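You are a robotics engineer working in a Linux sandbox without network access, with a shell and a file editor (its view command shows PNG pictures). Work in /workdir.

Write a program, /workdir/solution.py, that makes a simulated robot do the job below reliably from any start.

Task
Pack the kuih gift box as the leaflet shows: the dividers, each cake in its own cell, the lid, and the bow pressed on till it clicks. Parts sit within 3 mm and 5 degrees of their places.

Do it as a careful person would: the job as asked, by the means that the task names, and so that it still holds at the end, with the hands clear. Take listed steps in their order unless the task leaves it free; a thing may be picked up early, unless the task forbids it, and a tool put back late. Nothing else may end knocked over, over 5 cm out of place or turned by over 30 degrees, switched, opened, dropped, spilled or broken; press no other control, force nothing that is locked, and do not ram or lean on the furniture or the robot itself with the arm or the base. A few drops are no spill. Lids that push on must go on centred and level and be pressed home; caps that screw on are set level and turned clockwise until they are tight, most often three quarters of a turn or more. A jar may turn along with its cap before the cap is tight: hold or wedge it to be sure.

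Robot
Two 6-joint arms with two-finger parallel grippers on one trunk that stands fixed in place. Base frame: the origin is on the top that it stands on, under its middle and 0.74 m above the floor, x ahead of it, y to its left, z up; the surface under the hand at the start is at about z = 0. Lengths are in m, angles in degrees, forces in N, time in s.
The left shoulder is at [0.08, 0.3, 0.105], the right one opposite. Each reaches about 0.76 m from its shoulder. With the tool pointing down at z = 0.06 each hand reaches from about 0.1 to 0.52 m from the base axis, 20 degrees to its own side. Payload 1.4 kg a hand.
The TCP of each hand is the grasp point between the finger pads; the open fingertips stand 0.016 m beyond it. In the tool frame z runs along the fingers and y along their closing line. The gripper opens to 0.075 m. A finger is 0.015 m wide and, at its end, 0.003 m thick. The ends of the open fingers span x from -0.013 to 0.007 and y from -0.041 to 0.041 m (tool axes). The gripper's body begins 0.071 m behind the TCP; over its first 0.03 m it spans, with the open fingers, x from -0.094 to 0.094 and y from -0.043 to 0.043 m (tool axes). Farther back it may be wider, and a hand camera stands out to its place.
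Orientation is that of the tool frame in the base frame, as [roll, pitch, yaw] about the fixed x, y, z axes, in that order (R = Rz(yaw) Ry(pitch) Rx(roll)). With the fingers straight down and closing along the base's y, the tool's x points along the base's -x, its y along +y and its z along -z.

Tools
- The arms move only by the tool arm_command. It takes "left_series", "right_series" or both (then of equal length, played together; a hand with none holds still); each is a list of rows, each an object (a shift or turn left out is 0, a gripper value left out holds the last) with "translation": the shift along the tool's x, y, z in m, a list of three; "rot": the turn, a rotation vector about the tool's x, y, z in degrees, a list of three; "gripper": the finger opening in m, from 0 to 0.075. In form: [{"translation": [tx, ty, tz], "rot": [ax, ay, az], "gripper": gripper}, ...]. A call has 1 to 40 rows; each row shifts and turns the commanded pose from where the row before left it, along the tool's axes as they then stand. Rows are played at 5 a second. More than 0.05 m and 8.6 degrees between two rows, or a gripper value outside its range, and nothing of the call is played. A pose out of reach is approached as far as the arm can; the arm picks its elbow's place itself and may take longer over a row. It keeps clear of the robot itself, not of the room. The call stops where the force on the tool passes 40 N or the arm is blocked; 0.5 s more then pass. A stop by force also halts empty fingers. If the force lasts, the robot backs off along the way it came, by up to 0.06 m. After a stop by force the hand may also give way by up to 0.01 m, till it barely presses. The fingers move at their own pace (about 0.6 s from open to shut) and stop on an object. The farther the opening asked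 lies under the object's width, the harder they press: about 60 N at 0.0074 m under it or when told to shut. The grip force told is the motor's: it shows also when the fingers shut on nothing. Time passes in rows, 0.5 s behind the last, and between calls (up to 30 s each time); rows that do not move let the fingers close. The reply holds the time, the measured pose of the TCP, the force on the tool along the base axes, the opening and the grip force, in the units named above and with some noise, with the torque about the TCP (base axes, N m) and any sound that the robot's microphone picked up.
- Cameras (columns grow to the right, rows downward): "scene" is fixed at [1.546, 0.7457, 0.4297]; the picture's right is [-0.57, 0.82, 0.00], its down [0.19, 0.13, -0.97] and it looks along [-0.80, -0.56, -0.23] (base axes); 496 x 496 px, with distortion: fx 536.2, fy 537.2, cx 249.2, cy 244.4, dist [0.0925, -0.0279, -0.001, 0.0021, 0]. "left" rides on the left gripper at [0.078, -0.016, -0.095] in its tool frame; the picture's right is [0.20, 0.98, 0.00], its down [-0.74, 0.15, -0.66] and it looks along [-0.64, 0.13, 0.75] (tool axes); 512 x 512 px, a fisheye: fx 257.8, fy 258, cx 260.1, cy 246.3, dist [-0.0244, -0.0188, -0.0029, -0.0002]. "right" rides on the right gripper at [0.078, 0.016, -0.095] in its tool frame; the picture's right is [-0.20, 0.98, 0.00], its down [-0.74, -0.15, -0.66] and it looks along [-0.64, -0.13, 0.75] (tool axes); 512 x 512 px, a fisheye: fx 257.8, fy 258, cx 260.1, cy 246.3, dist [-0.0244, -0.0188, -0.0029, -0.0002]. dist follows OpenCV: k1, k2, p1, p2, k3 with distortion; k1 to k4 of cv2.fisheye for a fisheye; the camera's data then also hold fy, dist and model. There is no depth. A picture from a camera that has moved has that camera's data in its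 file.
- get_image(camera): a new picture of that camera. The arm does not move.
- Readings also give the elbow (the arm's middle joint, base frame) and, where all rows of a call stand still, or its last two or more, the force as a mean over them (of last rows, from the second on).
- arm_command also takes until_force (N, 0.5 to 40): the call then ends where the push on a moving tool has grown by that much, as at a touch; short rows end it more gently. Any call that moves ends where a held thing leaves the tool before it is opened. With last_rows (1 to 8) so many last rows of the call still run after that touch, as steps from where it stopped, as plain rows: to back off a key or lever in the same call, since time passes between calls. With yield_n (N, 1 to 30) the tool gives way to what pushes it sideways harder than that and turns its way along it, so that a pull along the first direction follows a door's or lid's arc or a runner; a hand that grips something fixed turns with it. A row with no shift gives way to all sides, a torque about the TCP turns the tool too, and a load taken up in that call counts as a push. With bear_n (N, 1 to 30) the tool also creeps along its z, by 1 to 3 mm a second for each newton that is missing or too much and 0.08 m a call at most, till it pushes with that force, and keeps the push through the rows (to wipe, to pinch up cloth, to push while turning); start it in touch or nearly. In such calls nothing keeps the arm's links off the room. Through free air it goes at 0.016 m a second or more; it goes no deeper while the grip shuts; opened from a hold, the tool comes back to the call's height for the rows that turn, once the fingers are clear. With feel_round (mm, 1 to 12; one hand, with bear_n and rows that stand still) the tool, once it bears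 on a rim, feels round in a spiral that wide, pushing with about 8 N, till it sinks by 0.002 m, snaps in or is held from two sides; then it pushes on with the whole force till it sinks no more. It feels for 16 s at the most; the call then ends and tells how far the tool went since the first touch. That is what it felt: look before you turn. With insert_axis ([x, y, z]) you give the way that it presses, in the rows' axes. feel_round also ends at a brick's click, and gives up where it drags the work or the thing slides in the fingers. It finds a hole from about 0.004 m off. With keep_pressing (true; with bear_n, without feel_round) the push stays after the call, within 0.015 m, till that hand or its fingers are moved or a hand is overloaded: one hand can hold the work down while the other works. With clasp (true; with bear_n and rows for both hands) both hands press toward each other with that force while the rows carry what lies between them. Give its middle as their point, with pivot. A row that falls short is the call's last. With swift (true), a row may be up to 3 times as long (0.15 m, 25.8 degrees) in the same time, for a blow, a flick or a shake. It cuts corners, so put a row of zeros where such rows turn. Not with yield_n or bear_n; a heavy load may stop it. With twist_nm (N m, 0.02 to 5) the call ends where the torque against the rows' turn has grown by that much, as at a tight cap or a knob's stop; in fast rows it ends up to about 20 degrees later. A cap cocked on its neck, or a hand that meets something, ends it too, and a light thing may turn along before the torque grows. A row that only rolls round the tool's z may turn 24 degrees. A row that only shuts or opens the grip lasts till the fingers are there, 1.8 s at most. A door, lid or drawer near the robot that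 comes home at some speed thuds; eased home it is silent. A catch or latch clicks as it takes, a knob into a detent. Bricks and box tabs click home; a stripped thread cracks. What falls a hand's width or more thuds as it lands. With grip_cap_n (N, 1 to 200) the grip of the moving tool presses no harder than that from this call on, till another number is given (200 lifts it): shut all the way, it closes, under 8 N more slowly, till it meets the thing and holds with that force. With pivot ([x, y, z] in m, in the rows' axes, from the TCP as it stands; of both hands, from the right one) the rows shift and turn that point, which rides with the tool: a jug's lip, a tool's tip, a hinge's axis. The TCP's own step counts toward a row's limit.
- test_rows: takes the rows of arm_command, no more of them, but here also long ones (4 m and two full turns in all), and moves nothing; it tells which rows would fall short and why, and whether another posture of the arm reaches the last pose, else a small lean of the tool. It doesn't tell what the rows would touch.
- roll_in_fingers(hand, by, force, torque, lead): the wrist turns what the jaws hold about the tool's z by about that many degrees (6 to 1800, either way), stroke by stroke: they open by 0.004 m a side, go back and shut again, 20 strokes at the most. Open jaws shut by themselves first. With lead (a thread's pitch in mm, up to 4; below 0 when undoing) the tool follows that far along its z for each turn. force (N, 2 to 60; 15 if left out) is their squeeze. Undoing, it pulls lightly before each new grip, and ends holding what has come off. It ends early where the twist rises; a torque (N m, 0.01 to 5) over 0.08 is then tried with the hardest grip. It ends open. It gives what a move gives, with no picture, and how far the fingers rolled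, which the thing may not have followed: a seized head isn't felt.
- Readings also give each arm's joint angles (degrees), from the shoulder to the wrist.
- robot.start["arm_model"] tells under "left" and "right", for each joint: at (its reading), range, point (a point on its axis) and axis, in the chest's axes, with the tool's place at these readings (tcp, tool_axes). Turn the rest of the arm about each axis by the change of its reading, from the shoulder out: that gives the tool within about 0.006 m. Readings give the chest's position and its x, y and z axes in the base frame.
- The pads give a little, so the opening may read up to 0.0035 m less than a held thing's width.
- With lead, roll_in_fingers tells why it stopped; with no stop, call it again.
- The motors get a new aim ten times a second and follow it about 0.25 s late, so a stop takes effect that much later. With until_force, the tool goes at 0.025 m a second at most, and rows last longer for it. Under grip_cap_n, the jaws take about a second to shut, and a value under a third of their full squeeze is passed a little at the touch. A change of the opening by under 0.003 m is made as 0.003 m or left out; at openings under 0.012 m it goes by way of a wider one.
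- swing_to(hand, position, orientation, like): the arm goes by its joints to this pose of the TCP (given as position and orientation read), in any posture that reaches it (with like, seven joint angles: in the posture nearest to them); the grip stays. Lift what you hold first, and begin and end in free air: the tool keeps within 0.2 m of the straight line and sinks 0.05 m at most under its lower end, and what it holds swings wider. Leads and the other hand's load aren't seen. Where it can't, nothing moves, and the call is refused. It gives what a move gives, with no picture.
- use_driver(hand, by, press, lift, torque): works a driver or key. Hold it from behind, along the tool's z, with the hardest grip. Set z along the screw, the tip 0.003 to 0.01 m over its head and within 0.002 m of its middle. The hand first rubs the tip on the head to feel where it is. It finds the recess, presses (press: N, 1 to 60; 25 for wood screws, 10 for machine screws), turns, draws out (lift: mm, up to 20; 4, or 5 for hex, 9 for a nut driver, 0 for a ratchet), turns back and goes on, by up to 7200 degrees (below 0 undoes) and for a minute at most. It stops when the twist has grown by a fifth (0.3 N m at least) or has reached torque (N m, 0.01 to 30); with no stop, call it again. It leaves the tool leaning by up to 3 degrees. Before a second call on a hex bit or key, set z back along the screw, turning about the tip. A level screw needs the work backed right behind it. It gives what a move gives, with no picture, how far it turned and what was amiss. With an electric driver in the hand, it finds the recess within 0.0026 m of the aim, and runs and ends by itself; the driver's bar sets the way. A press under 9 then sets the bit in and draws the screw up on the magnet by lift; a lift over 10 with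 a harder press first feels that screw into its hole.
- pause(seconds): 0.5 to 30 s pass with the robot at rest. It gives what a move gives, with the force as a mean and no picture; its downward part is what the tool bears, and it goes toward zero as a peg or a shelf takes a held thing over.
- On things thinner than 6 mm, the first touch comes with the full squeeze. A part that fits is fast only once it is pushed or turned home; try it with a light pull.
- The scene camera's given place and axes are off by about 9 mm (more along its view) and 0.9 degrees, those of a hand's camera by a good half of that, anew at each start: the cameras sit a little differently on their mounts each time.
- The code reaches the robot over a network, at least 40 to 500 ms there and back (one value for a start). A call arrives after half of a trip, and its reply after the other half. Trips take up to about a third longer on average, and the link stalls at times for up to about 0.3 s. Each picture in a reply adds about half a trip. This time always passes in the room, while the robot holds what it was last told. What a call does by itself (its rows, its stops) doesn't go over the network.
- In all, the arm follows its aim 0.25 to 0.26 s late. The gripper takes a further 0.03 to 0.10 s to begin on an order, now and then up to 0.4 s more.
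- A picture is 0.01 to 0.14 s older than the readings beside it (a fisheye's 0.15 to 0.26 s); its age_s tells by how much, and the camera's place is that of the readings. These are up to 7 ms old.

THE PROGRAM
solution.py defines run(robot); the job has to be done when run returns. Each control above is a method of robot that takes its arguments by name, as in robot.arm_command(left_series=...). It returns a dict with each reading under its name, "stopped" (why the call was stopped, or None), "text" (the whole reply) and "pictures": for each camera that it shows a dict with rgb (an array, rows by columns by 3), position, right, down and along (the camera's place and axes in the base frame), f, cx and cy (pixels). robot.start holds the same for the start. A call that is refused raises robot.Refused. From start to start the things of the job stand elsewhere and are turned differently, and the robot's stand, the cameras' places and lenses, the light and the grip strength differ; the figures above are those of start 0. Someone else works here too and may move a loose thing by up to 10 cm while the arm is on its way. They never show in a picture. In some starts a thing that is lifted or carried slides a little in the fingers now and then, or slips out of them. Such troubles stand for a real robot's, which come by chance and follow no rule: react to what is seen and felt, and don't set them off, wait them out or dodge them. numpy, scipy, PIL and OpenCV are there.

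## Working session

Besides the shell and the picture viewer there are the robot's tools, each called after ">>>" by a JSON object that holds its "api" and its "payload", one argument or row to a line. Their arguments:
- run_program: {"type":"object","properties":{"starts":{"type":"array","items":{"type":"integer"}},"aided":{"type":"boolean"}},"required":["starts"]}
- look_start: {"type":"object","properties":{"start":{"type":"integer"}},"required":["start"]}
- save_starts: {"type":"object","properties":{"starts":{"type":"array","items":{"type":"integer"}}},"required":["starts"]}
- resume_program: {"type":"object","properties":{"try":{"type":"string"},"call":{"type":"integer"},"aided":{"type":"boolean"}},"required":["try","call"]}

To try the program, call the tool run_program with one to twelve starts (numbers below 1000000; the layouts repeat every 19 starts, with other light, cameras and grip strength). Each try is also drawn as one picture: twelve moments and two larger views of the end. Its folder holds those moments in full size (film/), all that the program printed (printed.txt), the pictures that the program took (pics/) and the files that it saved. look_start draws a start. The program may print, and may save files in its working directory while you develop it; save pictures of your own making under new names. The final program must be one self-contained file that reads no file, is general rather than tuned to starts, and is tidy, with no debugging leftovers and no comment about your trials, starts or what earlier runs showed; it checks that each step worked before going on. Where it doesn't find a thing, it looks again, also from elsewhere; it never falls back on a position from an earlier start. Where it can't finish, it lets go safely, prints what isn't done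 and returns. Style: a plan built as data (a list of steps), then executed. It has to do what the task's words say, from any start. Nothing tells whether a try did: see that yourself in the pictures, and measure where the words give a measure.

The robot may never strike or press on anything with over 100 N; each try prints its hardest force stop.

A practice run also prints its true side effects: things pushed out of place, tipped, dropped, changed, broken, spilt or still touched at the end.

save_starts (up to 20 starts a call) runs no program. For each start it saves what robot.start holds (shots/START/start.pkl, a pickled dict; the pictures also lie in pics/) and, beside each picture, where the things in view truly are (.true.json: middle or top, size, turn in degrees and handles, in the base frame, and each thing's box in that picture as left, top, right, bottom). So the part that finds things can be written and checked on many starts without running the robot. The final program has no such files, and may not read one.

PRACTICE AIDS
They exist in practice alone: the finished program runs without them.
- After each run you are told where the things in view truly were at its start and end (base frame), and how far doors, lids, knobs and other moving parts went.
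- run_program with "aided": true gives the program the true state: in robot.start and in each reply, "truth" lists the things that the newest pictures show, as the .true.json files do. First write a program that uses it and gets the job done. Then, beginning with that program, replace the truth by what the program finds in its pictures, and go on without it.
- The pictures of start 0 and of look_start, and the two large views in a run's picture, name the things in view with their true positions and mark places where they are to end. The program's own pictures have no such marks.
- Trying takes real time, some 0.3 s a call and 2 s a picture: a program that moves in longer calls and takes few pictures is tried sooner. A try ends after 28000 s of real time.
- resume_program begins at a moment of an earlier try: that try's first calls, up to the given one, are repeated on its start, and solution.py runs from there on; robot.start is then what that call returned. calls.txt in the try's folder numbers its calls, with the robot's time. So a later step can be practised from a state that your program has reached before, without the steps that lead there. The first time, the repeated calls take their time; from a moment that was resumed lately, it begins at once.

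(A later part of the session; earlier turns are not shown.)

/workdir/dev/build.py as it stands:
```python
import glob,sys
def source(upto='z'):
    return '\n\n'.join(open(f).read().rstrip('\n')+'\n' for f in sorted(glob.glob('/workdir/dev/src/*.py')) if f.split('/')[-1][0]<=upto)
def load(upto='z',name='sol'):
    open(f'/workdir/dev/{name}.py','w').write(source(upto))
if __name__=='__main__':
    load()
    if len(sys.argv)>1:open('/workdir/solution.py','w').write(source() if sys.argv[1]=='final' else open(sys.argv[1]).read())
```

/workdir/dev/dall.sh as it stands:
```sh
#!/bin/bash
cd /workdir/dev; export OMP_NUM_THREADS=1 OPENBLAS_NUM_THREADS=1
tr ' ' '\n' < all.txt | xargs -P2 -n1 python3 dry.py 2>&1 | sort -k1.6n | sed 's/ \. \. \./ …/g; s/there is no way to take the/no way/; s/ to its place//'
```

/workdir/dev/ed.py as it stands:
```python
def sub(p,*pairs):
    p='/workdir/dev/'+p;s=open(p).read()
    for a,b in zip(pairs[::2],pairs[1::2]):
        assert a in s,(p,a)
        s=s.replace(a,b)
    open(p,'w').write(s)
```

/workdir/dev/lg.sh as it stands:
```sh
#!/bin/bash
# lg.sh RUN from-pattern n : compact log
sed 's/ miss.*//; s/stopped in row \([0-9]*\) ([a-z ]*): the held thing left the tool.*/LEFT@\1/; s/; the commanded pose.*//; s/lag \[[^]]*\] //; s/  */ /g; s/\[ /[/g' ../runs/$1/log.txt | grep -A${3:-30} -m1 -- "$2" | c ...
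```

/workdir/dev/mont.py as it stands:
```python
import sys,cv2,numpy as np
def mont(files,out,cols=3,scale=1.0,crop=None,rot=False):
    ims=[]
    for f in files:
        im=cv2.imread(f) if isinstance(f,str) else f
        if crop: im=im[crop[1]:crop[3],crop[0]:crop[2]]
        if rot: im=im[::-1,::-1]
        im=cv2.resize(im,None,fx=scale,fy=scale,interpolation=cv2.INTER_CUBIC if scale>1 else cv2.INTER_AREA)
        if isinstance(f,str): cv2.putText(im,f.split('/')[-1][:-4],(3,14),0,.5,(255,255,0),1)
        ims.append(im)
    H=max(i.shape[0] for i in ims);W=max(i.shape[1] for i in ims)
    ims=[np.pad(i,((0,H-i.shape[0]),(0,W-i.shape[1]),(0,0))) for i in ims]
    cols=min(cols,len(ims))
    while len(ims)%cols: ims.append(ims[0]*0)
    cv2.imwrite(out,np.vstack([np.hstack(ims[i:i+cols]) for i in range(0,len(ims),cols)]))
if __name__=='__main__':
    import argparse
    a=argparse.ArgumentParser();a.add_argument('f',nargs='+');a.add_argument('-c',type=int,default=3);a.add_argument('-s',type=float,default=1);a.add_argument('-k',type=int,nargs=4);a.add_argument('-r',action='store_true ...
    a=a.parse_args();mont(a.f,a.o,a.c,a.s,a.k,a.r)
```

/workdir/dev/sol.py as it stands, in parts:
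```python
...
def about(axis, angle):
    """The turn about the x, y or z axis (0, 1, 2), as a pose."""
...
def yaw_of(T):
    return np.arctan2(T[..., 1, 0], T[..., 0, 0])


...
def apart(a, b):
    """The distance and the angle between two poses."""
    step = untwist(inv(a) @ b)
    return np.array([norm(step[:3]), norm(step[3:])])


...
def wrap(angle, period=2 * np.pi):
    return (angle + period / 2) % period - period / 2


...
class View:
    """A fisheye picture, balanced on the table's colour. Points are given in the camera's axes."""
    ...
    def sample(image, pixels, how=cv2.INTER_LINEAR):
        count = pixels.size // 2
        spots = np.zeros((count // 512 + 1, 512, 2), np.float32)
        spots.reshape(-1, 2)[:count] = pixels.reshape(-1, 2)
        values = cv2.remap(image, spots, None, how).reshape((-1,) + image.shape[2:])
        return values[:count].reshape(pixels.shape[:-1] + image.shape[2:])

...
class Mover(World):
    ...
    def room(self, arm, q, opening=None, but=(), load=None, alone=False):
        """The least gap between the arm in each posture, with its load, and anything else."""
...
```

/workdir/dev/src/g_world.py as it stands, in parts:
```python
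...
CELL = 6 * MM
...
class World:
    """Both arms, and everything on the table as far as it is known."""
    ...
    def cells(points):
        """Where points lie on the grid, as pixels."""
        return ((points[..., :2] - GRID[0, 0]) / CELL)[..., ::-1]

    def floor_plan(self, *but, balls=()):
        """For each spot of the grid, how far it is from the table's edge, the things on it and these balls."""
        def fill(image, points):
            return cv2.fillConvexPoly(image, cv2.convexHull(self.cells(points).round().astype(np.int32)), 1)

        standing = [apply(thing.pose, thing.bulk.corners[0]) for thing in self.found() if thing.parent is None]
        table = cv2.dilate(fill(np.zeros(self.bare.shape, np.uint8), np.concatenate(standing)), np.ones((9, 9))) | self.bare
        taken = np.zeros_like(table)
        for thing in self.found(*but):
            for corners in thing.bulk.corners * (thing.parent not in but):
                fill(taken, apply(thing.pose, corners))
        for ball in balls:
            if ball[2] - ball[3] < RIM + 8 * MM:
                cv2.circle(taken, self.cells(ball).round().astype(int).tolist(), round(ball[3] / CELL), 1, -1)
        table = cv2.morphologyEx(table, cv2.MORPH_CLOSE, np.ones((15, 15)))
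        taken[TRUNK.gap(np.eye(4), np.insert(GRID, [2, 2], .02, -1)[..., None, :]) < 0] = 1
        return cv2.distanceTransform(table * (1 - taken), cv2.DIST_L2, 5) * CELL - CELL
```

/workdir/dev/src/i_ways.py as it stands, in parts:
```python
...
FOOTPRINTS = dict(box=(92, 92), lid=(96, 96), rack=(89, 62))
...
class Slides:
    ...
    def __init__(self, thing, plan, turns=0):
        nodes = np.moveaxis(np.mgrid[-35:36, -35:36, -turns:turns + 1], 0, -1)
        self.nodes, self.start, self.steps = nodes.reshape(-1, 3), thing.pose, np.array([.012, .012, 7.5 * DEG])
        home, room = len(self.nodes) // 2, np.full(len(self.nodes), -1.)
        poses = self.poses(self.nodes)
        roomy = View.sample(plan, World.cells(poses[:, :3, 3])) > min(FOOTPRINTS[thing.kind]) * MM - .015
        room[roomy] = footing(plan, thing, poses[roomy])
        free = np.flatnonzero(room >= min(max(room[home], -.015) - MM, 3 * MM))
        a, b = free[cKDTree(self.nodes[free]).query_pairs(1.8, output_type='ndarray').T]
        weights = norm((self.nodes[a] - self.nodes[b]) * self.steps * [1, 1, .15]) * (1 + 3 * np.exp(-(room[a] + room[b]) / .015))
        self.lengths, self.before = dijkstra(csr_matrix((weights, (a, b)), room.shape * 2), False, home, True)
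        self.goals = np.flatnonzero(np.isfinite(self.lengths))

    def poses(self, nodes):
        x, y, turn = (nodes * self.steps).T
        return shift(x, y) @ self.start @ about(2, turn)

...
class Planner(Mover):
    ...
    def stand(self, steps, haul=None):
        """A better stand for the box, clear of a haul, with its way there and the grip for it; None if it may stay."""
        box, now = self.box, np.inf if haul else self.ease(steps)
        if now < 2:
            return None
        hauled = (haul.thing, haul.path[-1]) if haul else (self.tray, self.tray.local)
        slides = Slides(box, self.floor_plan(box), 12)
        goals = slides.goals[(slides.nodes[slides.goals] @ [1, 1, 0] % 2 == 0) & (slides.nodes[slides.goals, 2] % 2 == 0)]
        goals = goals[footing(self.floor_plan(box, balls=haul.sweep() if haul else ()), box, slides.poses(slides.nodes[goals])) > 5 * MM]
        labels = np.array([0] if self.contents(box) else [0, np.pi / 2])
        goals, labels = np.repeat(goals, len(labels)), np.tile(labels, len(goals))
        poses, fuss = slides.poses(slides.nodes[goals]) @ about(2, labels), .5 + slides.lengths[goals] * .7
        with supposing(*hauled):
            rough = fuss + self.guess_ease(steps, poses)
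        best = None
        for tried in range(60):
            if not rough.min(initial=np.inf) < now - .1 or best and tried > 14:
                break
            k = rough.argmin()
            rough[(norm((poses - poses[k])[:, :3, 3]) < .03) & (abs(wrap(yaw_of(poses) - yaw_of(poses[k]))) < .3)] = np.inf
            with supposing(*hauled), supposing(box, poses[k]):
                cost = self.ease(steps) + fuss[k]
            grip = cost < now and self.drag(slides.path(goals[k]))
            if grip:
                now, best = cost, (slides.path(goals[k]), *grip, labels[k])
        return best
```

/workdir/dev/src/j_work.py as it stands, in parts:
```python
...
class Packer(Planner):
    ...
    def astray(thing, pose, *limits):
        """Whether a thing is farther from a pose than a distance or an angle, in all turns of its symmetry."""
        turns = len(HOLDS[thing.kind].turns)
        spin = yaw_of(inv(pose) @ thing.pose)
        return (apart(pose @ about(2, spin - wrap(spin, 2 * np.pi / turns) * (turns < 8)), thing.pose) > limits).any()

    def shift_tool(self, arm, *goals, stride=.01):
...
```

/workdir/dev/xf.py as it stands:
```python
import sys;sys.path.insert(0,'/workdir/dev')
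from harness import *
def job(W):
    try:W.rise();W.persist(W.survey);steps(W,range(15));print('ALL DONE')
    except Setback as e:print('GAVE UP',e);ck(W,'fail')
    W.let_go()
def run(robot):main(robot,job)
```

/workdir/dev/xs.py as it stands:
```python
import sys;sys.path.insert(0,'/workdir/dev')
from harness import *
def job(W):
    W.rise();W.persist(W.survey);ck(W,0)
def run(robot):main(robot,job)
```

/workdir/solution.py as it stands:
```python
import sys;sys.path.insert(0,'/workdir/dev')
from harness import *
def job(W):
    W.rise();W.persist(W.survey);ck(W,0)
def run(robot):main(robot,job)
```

```bash
cd /workdir/dev; cat > /tmp/p.py <<'E'
from ed import sub
sub('src/i_ways.py',"room >= min(max(room[home], -.015) - MM, 3 * MM))","room >= min(room[home] - MM, 2 * MM))",
"roomy = View.sample(plan, World.cells(poses[:, :3, 3])) > min(FOOTPRINTS[thing.kind]) * MM - .015","roomy = View.sample(plan, World.cells(poses[:, :3, 3])) > min(FOOTPRINTS[thing.kind]) * MM - .015\n        roomy[home] = True",
"np.exp(-(room[a] + room[b]) / .015))","np.exp(.5 - (room[a] + room[b]) / .015))",
"slides.poses(slides.nodes[goals])) > 5 * MM]","slides.poses(slides.nodes[goals])) > .011]")
sub('src/g_world.py',"        table = cv2.dilate(fill(np.zeros(self.bare.shape, np.uint8), np.concatenate(standing)), np.ones((9, 9))) | self.bare\n        taken = np.zeros_like(table)\n",
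"        spanned, taken = np.zeros((2, *self.bare.shape), np.uint8)\n        self.bare |= cv2.dilate(fill(spanned, np.concatenate(standing)), np.ones((9, 9))) > 0\n",
"table = cv2.morphologyEx(table, cv2.MORPH_CLOSE, np.ones((15, 15)))","table = cv2.morphologyEx(self.bare.astype(np.uint8), cv2.MORPH_CLOSE, np.ones((15, 15)))",
"cv2.DIST_L2, 5) * CELL - CELL","cv2.DIST_L2, 5) * CELL")
E
python3 - < /tmp/p.py && python3 build.py xs.py; time ./dall.sh
```

```text
start0 RACKls8/66 BOXr(46,-1) l41:1.2 l41:1.1 l41:1.4 l41:2.1 RACKl8/48 BOXr(32,-16) LIDrs16/60 … … … r38:1.3 r12:0.6 42s
start1 l10:0.4 l20:0.4 l20:0.6 l20:0.6 … … … l32:1.0 l20:0.6 2s
start2 r0:0.6 r0:2.2 r10:0.6 r10:0.7 … … r35:2.7 . . r18:0.6 r20:0.6 1s
start3 RACKl9/48 l41:1.2 l41:1.2 l35:1.4 l35:1.5 RACKl9/48 LIDrs22/54 BOXl(30,16) … … … r38:1.3 r28:1.0 37s
start4 RACKl10/48 BOXl(44,4) l41:1.3 l41:1.3 l41:1.2 l41:1.2 RACKls10/60 LIDrs16/60 … … … r38:1.4 r28:0.9 15s
start5 RACKl5/48 l35:0.9 l35:0.9 l35:1.5 l35:2.2 RACKr5/48 LIDr8/48 . . l35:3.2 … BOXl(41,10) r35:3.2 . . r38:1.3 l20:0.8 16s
start6 BOXr(53,-9) l50:2.2 l41:1.3 l41:1.5 l55:3.2 BOXl(31,22) LIDrs19/54 … … … r38:1.5 l35:1.3 26s
start7 l20:0.5 l20:0.5 l28:0.6 l28:0.6 LIDl10/48 … … l20:2.6 . . l38:1.6 l28:0.9 2s
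start8 l20:0.5 l20:0.5 l28:0.6 l28:0.6 … … … l25:0.7 l20:0.5 1s
start9 BOXl(40,26) RACKls11/66 l41:1.2 l41:1.2 l41:1.3 l41:1.5 RACKls11/66 … … … l38:1.4 l35:1.2 6s
start10 RACKls14/66 BOXl(49,17) l35:1.0 l41:1.0 l41:1.3 l41:1.4 RACKls14/60 LIDr12/48 BOXl(43,11) … … … r38:1.3 r35:1.3 40s
start11 BOXl(48,-6) RACKls11/66 l41:1.2 l41:1.1 l41:1.3 l46:1.8 RACKls11/66 BOXr(51,6) LIDrs17/66 … … … r38:1.6 l28:0.9 27s
start12 BOXl(38,24) RACKl7/48 l35:0.9 l35:1.0 l35:1.2 l41:1.3 RACKl7/48 LIDr8/48 … … … r44:2.3 l35:1.4 7s
start13 RACKl8/48 l41:1.1 l41:1.1 l35:1.2 l35:1.4 RACKl8/48 LIDr19/48 . . l35:2.6 … … r38:1.5 l35:1.4 3s
start14 RACKl4/48 l35:0.8 l35:0.8 l35:1.0 l35:1.3 RACKl4/48 LIDrs20/60 … … … r32:1.1 r28:0.8 3s
start15 RACKl13/48 l35:1.1 l41:1.2 l35:1.1 l50:2.2 RACKl13/48 LIDr9/48 . . r42:6.2 … … r38:1.7 r42:1.6 3s
start16 r20:0.7 r35:1.1 r20:0.7 r28:0.8 … … … r25:0.9 r20:0.7 1s
start17 RACKl5/48 l41:1.4 l41:1.6 l35:1.1 l41:1.3 RACKl5/48 LIDrs14/60 . . r35:3.2 … … r38:1.6 r35:1.2 2s
start18 l20:0.4 l20:0.4 l28:0.7 l28:0.7 LIDl9/42 … … … l38:1.4 l20:0.6 2s
real	2m2.541s
user	3m44.375s
sys	0m16.458s
```

```bash
cd /workdir/dev; cp -r src /tmp/src_057; python3 build.py xf.py
```

```text
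(no output)
```

>>> {"api": "run_program", "payload": {
  "starts": [0,9,11,3],
  "aided": true
}}

```text
start 0: the program ran to its end; ended at 43 s after 25 calls; force stops 0; side effects: none; picture: runs/057_start0/film.png
truly, at the start (base frame, m): gift box middle [0.498, -0.01, 0.019], turned 57.0 degrees; yellow divider middle [0.761, 0.117, 0.017], turned 171.0 degrees; yellow divider middle [0.756, 0.085, 0.017], turned 171.0 degrees; white divider middle [0.751, 0.054, 0.017], turned 171.0 degrees; white divider middle [0.747, 0.022, 0.017], turned 171.0 degrees; yellow tapioca cake middle [0.202, 0.043, 0.018], turned 179.0 degrees; pink layer cake middle [0.263, 0.113, 0.018], turned -174.0 degrees; blue rice cake middle [0.136, 0.038, 0.018], turned -178.0 degrees; green rice cake middle [0.268, 0.048, 0.018], turned -171.0 degrees; red bean cake middle [0.131, 0.104, 0.017], turned -175.0 degrees; green rice cake middle [0.272, -0.018, 0.018], turned -179.0 degrees; blue rice cake middle [0.141, -0.028, 0.018], turned -172.0 degrees; pink layer cake middle [0.197, 0.109, 0.018], turned -176.0 degrees; yellow tapioca cake middle [0.207, -0.023, 0.018], turned -180.0 degrees; clear lid middle [0.78, -0.131, 0.016], turned -177.0 degrees; ribbon bow middle [0.137, -0.168, 0.018], turned -165.0 degrees
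truly, at the end (base frame, m): gift box middle [0.498, -0.01, 0.019], turned 57.0 degrees; yellow divider middle [0.761, 0.117, 0.017], turned 171.0 degrees; yellow divider middle [0.756, 0.085, 0.017], turned 171.0 degrees; white divider middle [0.751, 0.054, 0.017], turned 171.0 degrees; white divider middle [0.747, 0.022, 0.017], turned 171.0 degrees; blue rice cake middle [0.141, -0.028, 0.018], turned -172.0 degrees; yellow tapioca cake middle [0.207, -0.023, 0.018], turned -180.0 degrees; clear lid middle [0.78, -0.131, 0.016], turned -177.0 degrees; ribbon bow middle [0.137, -0.168, 0.018], turned -165.0 degrees; divider rest middle [0.754, 0.069, 0.007], turned 171.0 degrees; gift box leaflet middle [0.401, -0.375, 0.133], turned -172.0 degrees
roke(haul)
    ~~~~~~~~~~~^^^^^^
  File "/workdir/dev/sol.py", line 1816, in stroke
    self.confirm(arm, thing)
    ~~~~~~~~~~~~^^^^^^^^^^^^
  File "/workdir/dev/sol.py", line 1734, in confirm
    if thing.parent is not arm.tool and self.astray(thing, pose, .012, 10 * DEG):
                                        ~~~~~~~~~~~^^^^^^^^^^^^^^^^^^^^^^^^^^^^^
  File "/workdir/dev/sol.py", line 1740, in astray
    turns = len(HOLDS[thing.kind].turns)
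                ~~~~~^^^^^^^^^^^^
KeyError: 'rack'

real 40s cpu 7s looks 10 calls 25

start 9: the program ran to its end; ended at 66 s after 35 calls; force stops 0; side effects: none; picture: runs/057_start9/film.png
truly, at the start (base frame, m): gift box middle [0.559, 0.216, 0.019], turned 70.0 degrees; yellow divider middle [0.794, 0.191, 0.017], turned -176.0 degrees; yellow divider middle [0.796, 0.16, 0.017], turned -176.0 degrees; white divider middle [0.798, 0.128, 0.017], turned -176.0 degrees; white divider middle [0.8, 0.096, 0.017], turned -176.0 degrees; yellow tapioca cake middle [0.256, 0.047, 0.018], turned 158.0 degrees; pink layer cake middle [0.338, 0.09, 0.018], turned 165.0 degrees; blue rice cake middle [0.193, 0.066, 0.018], turned 161.0 degrees; green rice cake middle [0.319, 0.027, 0.018], turned 168.0 degrees; red bean cake middle [0.212, 0.129, 0.017], turned 164.0 degrees; green rice cake middle [0.3, -0.036, 0.018], turned 160.0 degrees; blue rice cake middle [0.173, 0.003, 0.018], turned 167.0 degrees; pink layer cake middle [0.275, 0.11, 0.018], turned 163.0 degrees; yellow tapioca cake middle [0.236, -0.016, 0.018], turned 159.0 degrees; clear lid middle [0.558, -0.036, 0.016], turned -88.0 degrees; ribbon bow middle [0.369, -0.192, 0.018], turned 148.0 degrees
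truly, at the end (base frame, m): gift box middle [0.378, 0.275, 0.019], turned 41.0 degrees; yellow divider middle [0.794, 0.191, 0.017], turned -176.0 degrees; yellow divider middle [0.796, 0.16, 0.017], turned -176.0 degrees; white divider middle [0.798, 0.128, 0.017], turned -176.0 degrees; white divider middle [0.8, 0.096, 0.017], turned -176.0 degrees; yellow tapioca cake middle [0.256, 0.047, 0.018], turned 158.0 degrees; pink layer cake middle [0.338, 0.09, 0.018], turned 165.0 degrees; blue rice cake middle [0.193, 0.066, 0.018], turned 161.0 degrees; green rice cake middle [0.319, 0.027, 0.018], turned 168.0 degrees; red bean cake middle [0.212, 0.129, 0.017], turned 164.0 degrees; green rice cake middle [0.3, -0.036, 0.018], turned 160.0 degrees; blue rice cake middle [0.173, 0.003, 0.018], turned 167.0 degrees; pink layer cake middle [0.275, 0.11, 0.018], turned 163.0 degrees; yellow tapioca cake middle [0.236, -0.016, 0.018], turned 159.0 degrees; clear lid middle [0.558, -0.036, 0.016], turned -88.0 degrees; ribbon bow middle [0.369, -0.192, 0.018], turned 148.0 degrees
roke(haul)
    ~~~~~~~~~~~^^^^^^
  File "/workdir/dev/sol.py", line 1816, in stroke
    self.confirm(arm, thing)
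    ~~~~~~~~~~~~^^^^^^^^^^^^
  File "/workdir/dev/sol.py", line 1734, in confirm
    if thing.parent is not arm.tool and self.astray(thing, pose, .012, 10 * DEG):
                                        ~~~~~~~~~~~^^^^^^^^^^^^^^^^^^^^^^^^^^^^^
  File "/workdir/dev/sol.py", line 1740, in astray
    turns = len(HOLDS[thing.kind].turns)
                ~~~~~^^^^^^^^^^^^
KeyError: 'rack'

real 63s cpu 12s looks 13 calls 35

start 11: the program ran to its end; ended at 86 s after 39 calls; force stops 0; side effects: none; picture: runs/057_start11/film.png
truly, at the start (base frame, m): gift box middle [0.541, -0.002, 0.019], turned -93.0 degrees; yellow divider middle [0.792, 0.099, 0.017], turned 170.0 degrees; yellow divider middle [0.787, 0.067, 0.017], turned 170.0 degrees; white divider middle [0.782, 0.036, 0.017], turned 170.0 degrees; white divider middle [0.776, 0.004, 0.017], turned 170.0 degrees; yellow tapioca cake middle [0.268, 0.056, 0.018], turned 158.0 degrees; pink layer cake middle [0.351, 0.1, 0.018], turned 165.0 degrees; blue rice cake middle [0.205, 0.075, 0.018], turned 161.0 degrees; green rice cake middle [0.331, 0.036, 0.018], turned 168.0 degrees; red bean cake middle [0.225, 0.138, 0.017], turned 164.0 degrees; green rice cake middle [0.312, -0.027, 0.018], turned 160.0 degrees; blue rice cake middle [0.186, 0.012, 0.018], turned 167.0 degrees; pink layer cake middle [0.288, 0.119, 0.018], turned 163.0 degrees; yellow tapioca cake middle [0.249, -0.007, 0.018], turned 159.0 degrees; clear lid middle [0.807, -0.17, 0.016], turned -173.0 degrees; ribbon bow middle [0.242, -0.157, 0.018], turned -56.0 degrees
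truly, at the end (base frame, m): gift box middle [0.49, -0.08, 0.019], turned -91.0 degrees; yellow divider middle [0.792, 0.099, 0.017], turned 170.0 degrees; yellow divider middle [0.787, 0.067, 0.017], turned 170.0 degrees; white divider middle [0.782, 0.036, 0.017], turned 170.0 degrees; white divider middle [0.776, 0.004, 0.017], turned 170.0 degrees; red bean cake middle [0.225, 0.138, 0.017], turned 164.0 degrees; green rice cake middle [0.312, -0.027, 0.018], turned 160.0 degrees; blue rice cake middle [0.186, 0.012, 0.018], turned 167.0 degrees; yellow tapioca cake middle [0.249, -0.007, 0.018], turned 159.0 degrees; clear lid middle [0.807, -0.17, 0.016], turned -173.0 degrees; ribbon bow middle [0.242, -0.157, 0.018], turned -56.0 degrees; divider rest middle [0.784, 0.051, 0.007], turned 170.0 degrees; gift box leaflet middle [0.458, -0.405, 0.133], turned -175.0 degrees; kuih tray middle [0.268, 0.056, 0.006], turned 163.0 degrees
roke(haul)
    ~~~~~~~~~~~^^^^^^
  File "/workdir/dev/sol.py", line 1816, in stroke
    self.confirm(arm, thing)
    ~~~~~~~~~~~~^^^^^^^^^^^^
  File "/workdir/dev/sol.py", line 1734, in confirm
    if thing.parent is not arm.tool and self.astray(thing, pose, .012, 10 * DEG):
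                                        ~~~~~~~~~~~^^^^^^^^^^^^^^^^^^^^^^^^^^^^^
  File "/workdir/dev/sol.py", line 1740, in astray
    turns = len(HOLDS[thing.kind].turns)
                ~~~~~^^^^^^^^^^^^
KeyError: 'rack'

real 75s cpu 15s looks 14 calls 39

start 3: the program ran to its end; ended at 98 s after 49 calls; force stops 0; side effects: none; picture: runs/057_start3/film.png
truly, at the start (base frame, m): gift box middle [0.501, 0.19, 0.019], turned 25.0 degrees; yellow divider middle [0.781, 0.166, 0.017], turned 157.0 degrees; yellow divider middle [0.769, 0.137, 0.017], turned 157.0 degrees; white divider middle [0.756, 0.108, 0.017], turned 157.0 degrees; white divider middle [0.744, 0.078, 0.017], turned 157.0 degrees; yellow tapioca cake middle [0.206, -0.059, 0.018], turned 162.0 degrees; pink layer cake middle [0.285, -0.009, 0.018], turned 169.0 degrees; blue rice cake middle [0.142, -0.045, 0.018], turned 165.0 degrees; green rice cake middle [0.271, -0.074, 0.018], turned 172.0 degrees; red bean cake middle [0.156, 0.02, 0.017], turned 168.0 degrees; green rice cake middle [0.256, -0.138, 0.018], turned 164.0 degrees; blue rice cake middle [0.127, -0.109, 0.018], turned 171.0 degrees; pink layer cake middle [0.221, 0.005, 0.018], turned 167.0 degrees; yellow tapioca cake middle [0.192, -0.123, 0.018], turned 163.0 degrees; clear lid middle [0.763, -0.149, 0.016], turned 166.0 degrees; ribbon bow middle [0.555, -0.15, 0.018], turned 71.0 degrees
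truly, at the end (base frame, m): gift box middle [0.501, 0.19, 0.019], turned 25.0 degrees; yellow divider middle [0.781, 0.166, 0.017], turned 157.0 degrees; yellow divider middle [0.769, 0.137, 0.017], turned 157.0 degrees; white divider middle [0.756, 0.108, 0.017], turned 157.0 degrees; white divider middle [0.744, 0.078, 0.017], turned 157.0 degrees; yellow tapioca cake middle [0.206, -0.059, 0.018], turned 162.0 degrees; pink layer cake middle [0.285, -0.009, 0.018], turned 169.0 degrees; blue rice cake middle [0.142, -0.045, 0.018], turned 165.0 degrees; green rice cake middle [0.271, -0.074, 0.018], turned 172.0 degrees; red bean cake middle [0.156, 0.02, 0.017], turned 168.0 degrees; green rice cake middle [0.256, -0.138, 0.018], turned 164.0 degrees; blue rice cake middle [0.127, -0.109, 0.018], turned 171.0 degrees; pink layer cake middle [0.221, 0.005, 0.018], turned 167.0 degrees; yellow tapioca cake middle [0.192, -0.123, 0.018], turned 163.0 degrees; clear lid middle [0.763, -0.149, 0.016], turned 166.0 degrees; ribbon bow middle [0.555, -0.15, 0.018], turned 71.0 degrees
roke(haul)
    ~~~~~~~~~~~^^^^^^
  File "/workdir/dev/sol.py", line 1816, in stroke
    self.confirm(arm, thing)
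    ~~~~~~~~~~~~^^^^^^^^^^^^
  File "/workdir/dev/sol.py", line 1734, in confirm
    if thing.parent is not arm.tool and self.astray(thing, pose, .012, 10 * DEG):
                                        ~~~~~~~~~~~^^^^^^^^^^^^^^^^^^^^^^^^^^^^^
  File "/workdir/dev/sol.py", line 1740, in astray
    turns = len(HOLDS[thing.kind].turns)
                ~~~~~^^^^^^^^^^^^
KeyError: 'rack'

real 83s cpu 12s looks 22 calls 49
```

```bash
cd /workdir/dev; python3 - <<'E'
from ed import sub
sub('src/j_work.py','''        turns = len(HOLDS[thing.kind].turns)
        spin = yaw_of(inv(pose) @ thing.pose)
        return (apart(pose @ about(2, spin - wrap(spin, 2 * np.pi / turns) * (turns < 8)), thing.pose) > limits).any()''','''        spin = yaw_of(inv(pose) @ thing.pose)
        spin -= wrap(spin, thing.period) * (thing.period > 45 * DEG)
        return (apart(pose @ about(2, spin), thing.pose) > limits).any()''')
E
sed 's/range(15)/range(5)/' xf.py > /tmp/x5.py; python3 build.py /tmp/x5.py
```

```text
(no output)
```

>>> {"api": "run_program", "payload": {
  "starts": [0,9],
  "aided": true
}}

```text
start 0: the program ran to its end; ended at 497 s after 285 calls; force stops 0; side effects: none; picture: runs/058_start0/film.png
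truly, at the start (base frame, m): gift box middle [0.498, -0.01, 0.019], turned 57.0 degrees; yellow divider middle [0.761, 0.117, 0.017], turned 171.0 degrees; yellow divider middle [0.756, 0.085, 0.017], turned 171.0 degrees; white divider middle [0.751, 0.054, 0.017], turned 171.0 degrees; white divider middle [0.747, 0.022, 0.017], turned 171.0 degrees; yellow tapioca cake middle [0.202, 0.043, 0.018], turned 179.0 degrees; pink layer cake middle [0.263, 0.113, 0.018], turned -174.0 degrees; blue rice cake middle [0.136, 0.038, 0.018], turned -178.0 degrees; green rice cake middle [0.268, 0.048, 0.018], turned -171.0 degrees; red bean cake middle [0.131, 0.104, 0.017], turned -175.0 degrees; green rice cake middle [0.272, -0.018, 0.018], turned -179.0 degrees; blue rice cake middle [0.141, -0.028, 0.018], turned -172.0 degrees; pink layer cake middle [0.197, 0.109, 0.018], turned -176.0 degrees; yellow tapioca cake middle [0.207, -0.023, 0.018], turned -180.0 degrees; clear lid middle [0.78, -0.131, 0.016], turned -177.0 degrees; ribbon bow middle [0.137, -0.168, 0.018], turned -165.0 degrees
truly, at the end (base frame, m): gift box middle [0.454, -0.037, 0.019], turned 87.0 degrees; yellow divider middle [0.453, -0.068, 0.017], turned 177.0 degrees; yellow divider middle [0.456, -0.007, 0.017], turned 177.0 degrees; white divider middle [0.424, -0.036, 0.017], turned 87.0 degrees; white divider middle [0.485, -0.04, 0.017], turned 87.0 degrees; yellow tapioca cake middle [0.202, 0.043, 0.018], turned 179.0 degrees; pink layer cake middle [0.263, 0.113, 0.018], turned -174.0 degrees; blue rice cake middle [0.136, 0.038, 0.018], turned -178.0 degrees; green rice cake middle [0.268, 0.048, 0.018], turned -171.0 degrees; red bean cake middle [0.131, 0.104, 0.017],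 turned -175.0 degrees; green rice cake middle [0.253, 0.005, 0.018], turned -179.0 degrees; blue rice cake middle [0.141, -0.028, 0.018], turned -172.0 degrees; pink layer cake middle [0.197, 0.109, 0.018], turned -176.0 degrees; yellow tapioca cake middle [0.391, -0.094, 0.02], turned 87.0 degrees; clear lid middle [0.654, -0.134, 0.016], turned -175.0 degrees; ribbon bow middle [0.137, -0.168, 0.018], turned -165.0 degrees
Setback: the rack is nowhere to be seen
ALL DONE
real 470s cpu 71s looks 96 calls 285

start 9: the program ran to its end; ended at 158 s after 82 calls; force stops 0; side effects: none; picture: runs/058_start9/film.png
truly, at the start (base frame, m): gift box middle [0.559, 0.216, 0.019], turned 70.0 degrees; yellow divider middle [0.794, 0.191, 0.017], turned -176.0 degrees; yellow divider middle [0.796, 0.16, 0.017], turned -176.0 degrees; white divider middle [0.798, 0.128, 0.017], turned -176.0 degrees; white divider middle [0.8, 0.096, 0.017], turned -176.0 degrees; yellow tapioca cake middle [0.256, 0.047, 0.018], turned 158.0 degrees; pink layer cake middle [0.338, 0.09, 0.018], turned 165.0 degrees; blue rice cake middle [0.193, 0.066, 0.018], turned 161.0 degrees; green rice cake middle [0.319, 0.027, 0.018], turned 168.0 degrees; red bean cake middle [0.212, 0.129, 0.017], turned 164.0 degrees; green rice cake middle [0.3, -0.036, 0.018], turned 160.0 degrees; blue rice cake middle [0.173, 0.003, 0.018], turned 167.0 degrees; pink layer cake middle [0.275, 0.11, 0.018], turned 163.0 degrees; yellow tapioca cake middle [0.236, -0.016, 0.018], turned 159.0 degrees; clear lid middle [0.558, -0.036, 0.016], turned -88.0 degrees; ribbon bow middle [0.369, -0.192, 0.018], turned 148.0 degrees
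truly, at the end (base frame, m): gift box middle [0.405, 0.267, 0.019], turned 39.0 degrees; yellow divider middle [0.76, 0.216, 0.017], turned -176.0 degrees; yellow divider middle [0.762, 0.184, 0.017], turned -176.0 degrees; white divider middle [0.764, 0.152, 0.017], turned -176.0 degrees; white divider middle [0.766, 0.12, 0.017], turned -176.0 degrees; green rice cake middle [0.319, 0.027, 0.018], turned 168.0 degrees; red bean cake middle [0.212, 0.129, 0.017], turned 164.0 degrees; green rice cake middle [0.3, -0.036, 0.018], turned 160.0 degrees; blue rice cake middle [0.173, 0.003, 0.018], turned 167.0 degrees; yellow tapioca cake middle [0.236, -0.016, 0.018], turned 159.0 degrees; clear lid middle [0.558, -0.036, 0.016], turned -88.0 degrees; ribbon bow middle [0.369, -0.192, 0.018], turned 148.0 degrees; divider rest middle [0.763, 0.168, 0.007], turned -176.0 degrees; gift box leaflet middle [0.493, -0.349, 0.133], turned 179.0 degrees
Setback: the yellow divider is not seen
Setback: the way is out of reach
Setback: the way is out of reach
Setback: the way is out of reach
Setback: the way is out of reach
Setback: the way is out of reach
Setback: the way is out of reach
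GAVE UP too many setbacks
Setback: the way is out of reach
Setback: the way is out of reach
Setback: the way is out of reach
Setback: the way is out of reach
Setback: the way is out of reach
Setback: the way is out of reach
Setback: the way is out of reach
The left arm could not be tucked in.
real 145s cpu 30s looks 26 calls 82
```

```bash
cd /workdir/dev; W=210 ./lg.sh 058_start9 "HAUL rack 0" 60 | tail -42
```

```text
look 14 left rack:26/242/0/0 
 39 t71 l 3 p [722.3 198.3 42.1] F [-5.2 0.3 1.9] w49.8 g0.0 
 40 t72 l 3 p [722.9 198.2 41.7] F [-1.1 -0.1 -0.1] w49.8 g0.0 
 41 t74 l 3 p [723.6 199. 43.3] F [1.2 -0.3 -0.1] w49.8 g0.0 
 42 t76 l 7 p [725.6 199.7 37.5] F [6.5 0.1 -0.3] w49.8 g0.1 
 43 t80 l 19 p [631.1 247. 31.6] F [2.6 0.2 -0.4] w49.8 g0.1 
 44 t82 l 8 p [629.8 247.1 80.3] F [-0.5 0.4 -1.3] w49.8 g0.1 
 45 t86 l 16 p [619.2 207.2 98.1] F [3.8 -0. 0.1] w49.8 g0.1 
look 15 left rack:0/298/0/0 MISSED yd,wd,yd,wd 
HAUL rack 0 lack 110 left o50 cost 12 tilt 66 at [69.1 -63.4] by [-96. 60.] left 0 0s
HAUL rack 1 lack 110 left o50 cost 12 tilt 66 at [69.1 -63.4] by [-96. 60.] left 0 0s
 47 t91 l 16 p [690.8 206.6 75.1] F [-4.5 -0.4 1.2] w49.8 g0.0 
look 16 left rack:44/332/0/0 
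 49 t94 l 6 p [710.2 202.9 48.7] F [-5.2 0.5 0.6] w49.8 g0.0 
look 17 left rack:74/296/0/0 
 51 t96 l 3 p [713.4 199.8 42.6] F [-5. 0.5 0.9] w49.8 g0.1 
 52 t98 l 7 p [716.8 199.5 36. ] F [-9. -0.1 3.9] w49.8 g0.1 
 53 t102 l 20 p [621.1 258.2 31.4] F [2.6 -0.4 -0.2] w49.8 g0.0 
 54 t105 l 8 p [620.5 258. 79.1] F [-0.5 -0.3 -1.7] w49.8 g0.0 
 55 t108 l 16 p [618.3 225.1 95. ] F [3. 0.3 -1.6] w49.8 g0.1 
look 18 left rack:0/300/0/0 MISSED yd,wd,yd 
HAUL rack 0 lack 66 left o0 cost 7 tilt 48 at [75.4 -32.3] by [-72. 0.] left 0 0s
HAUL rack 1 lack 66 left o0 cost 7 tilt 48 at [75.3 -33.5] by [-72. 0.] left 0 0s
 57 t111 l 4 p [665.1 193.9 72.3] F [-3.6 1.3 -0.2] w0.0 g31.2 
look 19 left rack:77/250/0/0 
 59 t114 l 6 p [681.6 192.1 34.2] F [-2.8 0.9 -0.4] w0.0 g30.7 
look 20 left rack:95/246/0/0 
 61 t115 l 3 p [687.8 195.4 26.5] F [-1.7 -0.2 -0. ] w0.0 g30.6 
 62 t117 l 3 p [686.7 195.6 26.4] F [2.1 -0.5 -1. ] w0.0 g30.9 
 63 t118 l 3 p [686.8 194.1 26.5] F [-0.1 0.4 -0.4] w0.0 g30.7 
 64 t120 l 8 p [691.9 193. 21.6] F [10.1 -2.5 1.9] w0.0 g30.8 
 65 t124 l 14 p [620.5 195.3 15. ] F [3.3 -0.5 0.2] w0.0 g30.9 
 66 t126 l 8 p [620.2 195.5 63.2] F [3.7 -1. 0.2] w0.0 g30.7 
 67 t127 l 4 p [635. 196.1 93.7] F [-4.5 0.5 -1.1] w0.0 g30.7 
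look 21 left rack:22/264/0/0 MISSED yd,wd,yd 
HAUL rack 0 lack 66 left o0 cost 7 tilt 48 at [75.4 -32.3] by [-72. 0.] left 0 0s
HAUL rack 1 lack 66 left o0 cost 7 tilt 48 at [75.3 -33.4] by [-72. 0.] left 0 0s
 69 t130 l 4 p [666.4 196. 65.4] F [-8.2 1.9 -1.3] w0.0 g30.7 
look 22 left rack:82/252/0/0 
 71 t132 l 6 p [684.7 193.7 34.7] F [-11.1 1.5 -0.4] w0.0 g30.9 
look 23 left rack:96/260/0/0 
 73 t134 l 4 p [687.5 194.3 27.9] F [-3.2 0.7 0.6] w0.0 g30.7 
```

```bash
cd /workdir/dev; grep -n -E "^(HAUL|STAND|SETBACK|CK|SITS|WAY)" ../runs/058_start0/log.txt | cut -c1-150; W=150 ./lg.sh 058_start0 "HAUL rack 0" 16 | tail -13; ls x*.py
```

```text
23:CK 0 22
24:HAUL rack 0 lack 71 left o50 cost 10 tilt 66 at [ 69.1 -63.4] by [-60.  48.] left 0 0s
25:HAUL rack 1 lack 71 left o50 cost 9 tilt 66 at [ 69.1 -63.4] by [-72.  24.] left 0 0s
37:HAUL rack 0 lack 21 left o0 cost 3 tilt 48 at [ 75.3 -33.2] by [-24.   0.] left 0 0s
38:HAUL rack 1 lack 21 left o0 cost 2 tilt 48 at [ 75.3 -33.2] by [-24.   0.] left 0 0s
51:HAUL rack 0 lack 21 left o0 cost 3 tilt 48 at [ 75.3 -33.3] by [-12.  24.] left 0 0s
52:HAUL rack 1 lack 21 left o0 cost 2 tilt 48 at [ 75.3 -33.3] by [-24.   0.] left 0 0s
64:STAND 4 right [496.4  -6.7] 148 -> [448.4 -30.7] 178 rel 0 13s
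76:WAY yellow divider left 1.2 tilt 41 at [51.4 -0.  27.7]
103:SITS yellow divider True [0.  0.2 0. ] 0.3 -0.2
104:CK 1 93
105:WAY yellow divider left 1.2 tilt 41 at [51.4 -0.  27.7]
131:SITS yellow divider True [0.  0.  0.2] 0.1 -0.1
132:CK 2 118
133:WAY white divider left 1.4 tilt 41 at [59.4 -0.  27.7]
158:SITS white divider True [-0.   0.4  0.1] 0.1 0.1
159:CK 3 142
160:WAY white divider left 1.8 tilt 46 at [59.7 -0.  27.3]
186:SITS white divider True [0.  0.2 0.1] 0.2 0.1
187:CK 4 167
188:HAUL rack 0 lack 64 left o0 cost 7 tilt 48 at [ 75.4 -32.7] by [ 48. -48.] left 0 0s
189:HAUL rack 1 lack 64 left o0 cost 7 tilt 48 at [ 75.4 -32.7] by [ 48. -48.] left 0 0s
269:SETBACK the rack is nowhere to be seen
270:HAUL lid 0 lack 140 right o50 cost 28 tilt 54 at [72.3  0.9] by [-132.  -12.] left 9 0s
271:HAUL lid 1 lack 140 right o50 cost 17 tilt 60 at [75.7  2.6] by [-156.   12.] left 0 0s
287:STAND 11 None 1s
288:WAY yellow cake right 1.6 tilt 20 at [-3.9  0.  21.5]
312:SITS yellow cake True [-1.3 -0.3 -0. ] 0.1 -0.3
look 10 left rack:84/154/0/0 MISSED pc 
 26 t45 l 6 p [694.1 147. 50.5] F [-6. 0.3 1. ] w49.9 g0.0 
look 11 left rack:77/302/0/0 MISSED pc 
 28 t47 l 3 p [694.9 145.3 42.1] F [-6.4 1. 1. ] w49.9 g0.1 
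 29 t49 l 7 p [697.9 144.9 36.4] F [-0.1 0.3 3. ] w49.6 g0.1 
 30 t52 l 15 p [640.2 190. 37.6] F [2.6 -0.5 -0.7] w49.6 g0.1 
 31 t55 l 9 p [640.4 190.6 84.7] F [1.6 0.4 -1.2] w49.9 g0.0 
 32 t59 l 17 p [658.1 167.4 94.5] F [-5.6 1.3 -1.3] w49.9 g0.1 
look 12 left rack:90/208/0/0 MISSED pc 
HAUL rack 0 lack 21 left o0 cost 3 tilt 48 at [75.3 -33.2] by [-24. 0.] left 0 0s
HAUL rack 1 lack 21 left o0 cost 2 tilt 48 at [75.3 -33.2] by [-24. 0.] left 0 0s
 34 t62 l 7 p [616.6 162.2 64.9] F [8. -1.8 0.5] w0.0 g31.7 
look 13 left rack:83/262/0/0 MISSED pc 
x1.py
x2.py
x3.py
x4.py
xf.py
xg.py
xg_cake.py
xh.py
xr.py
xs.py
```

```bash
cd /workdir/dev; python3 mont.py ../runs/058_start9/L013.jpg ../runs/058_start9/L014.jpg ../runs/058_start9/L015.jpg ../runs/058_start9/L019.jpg ../runs/058_start9/L020.jpg ../runs/058_start9/L021.jpg -c 3 -s 1
```

```text
(no output)
```

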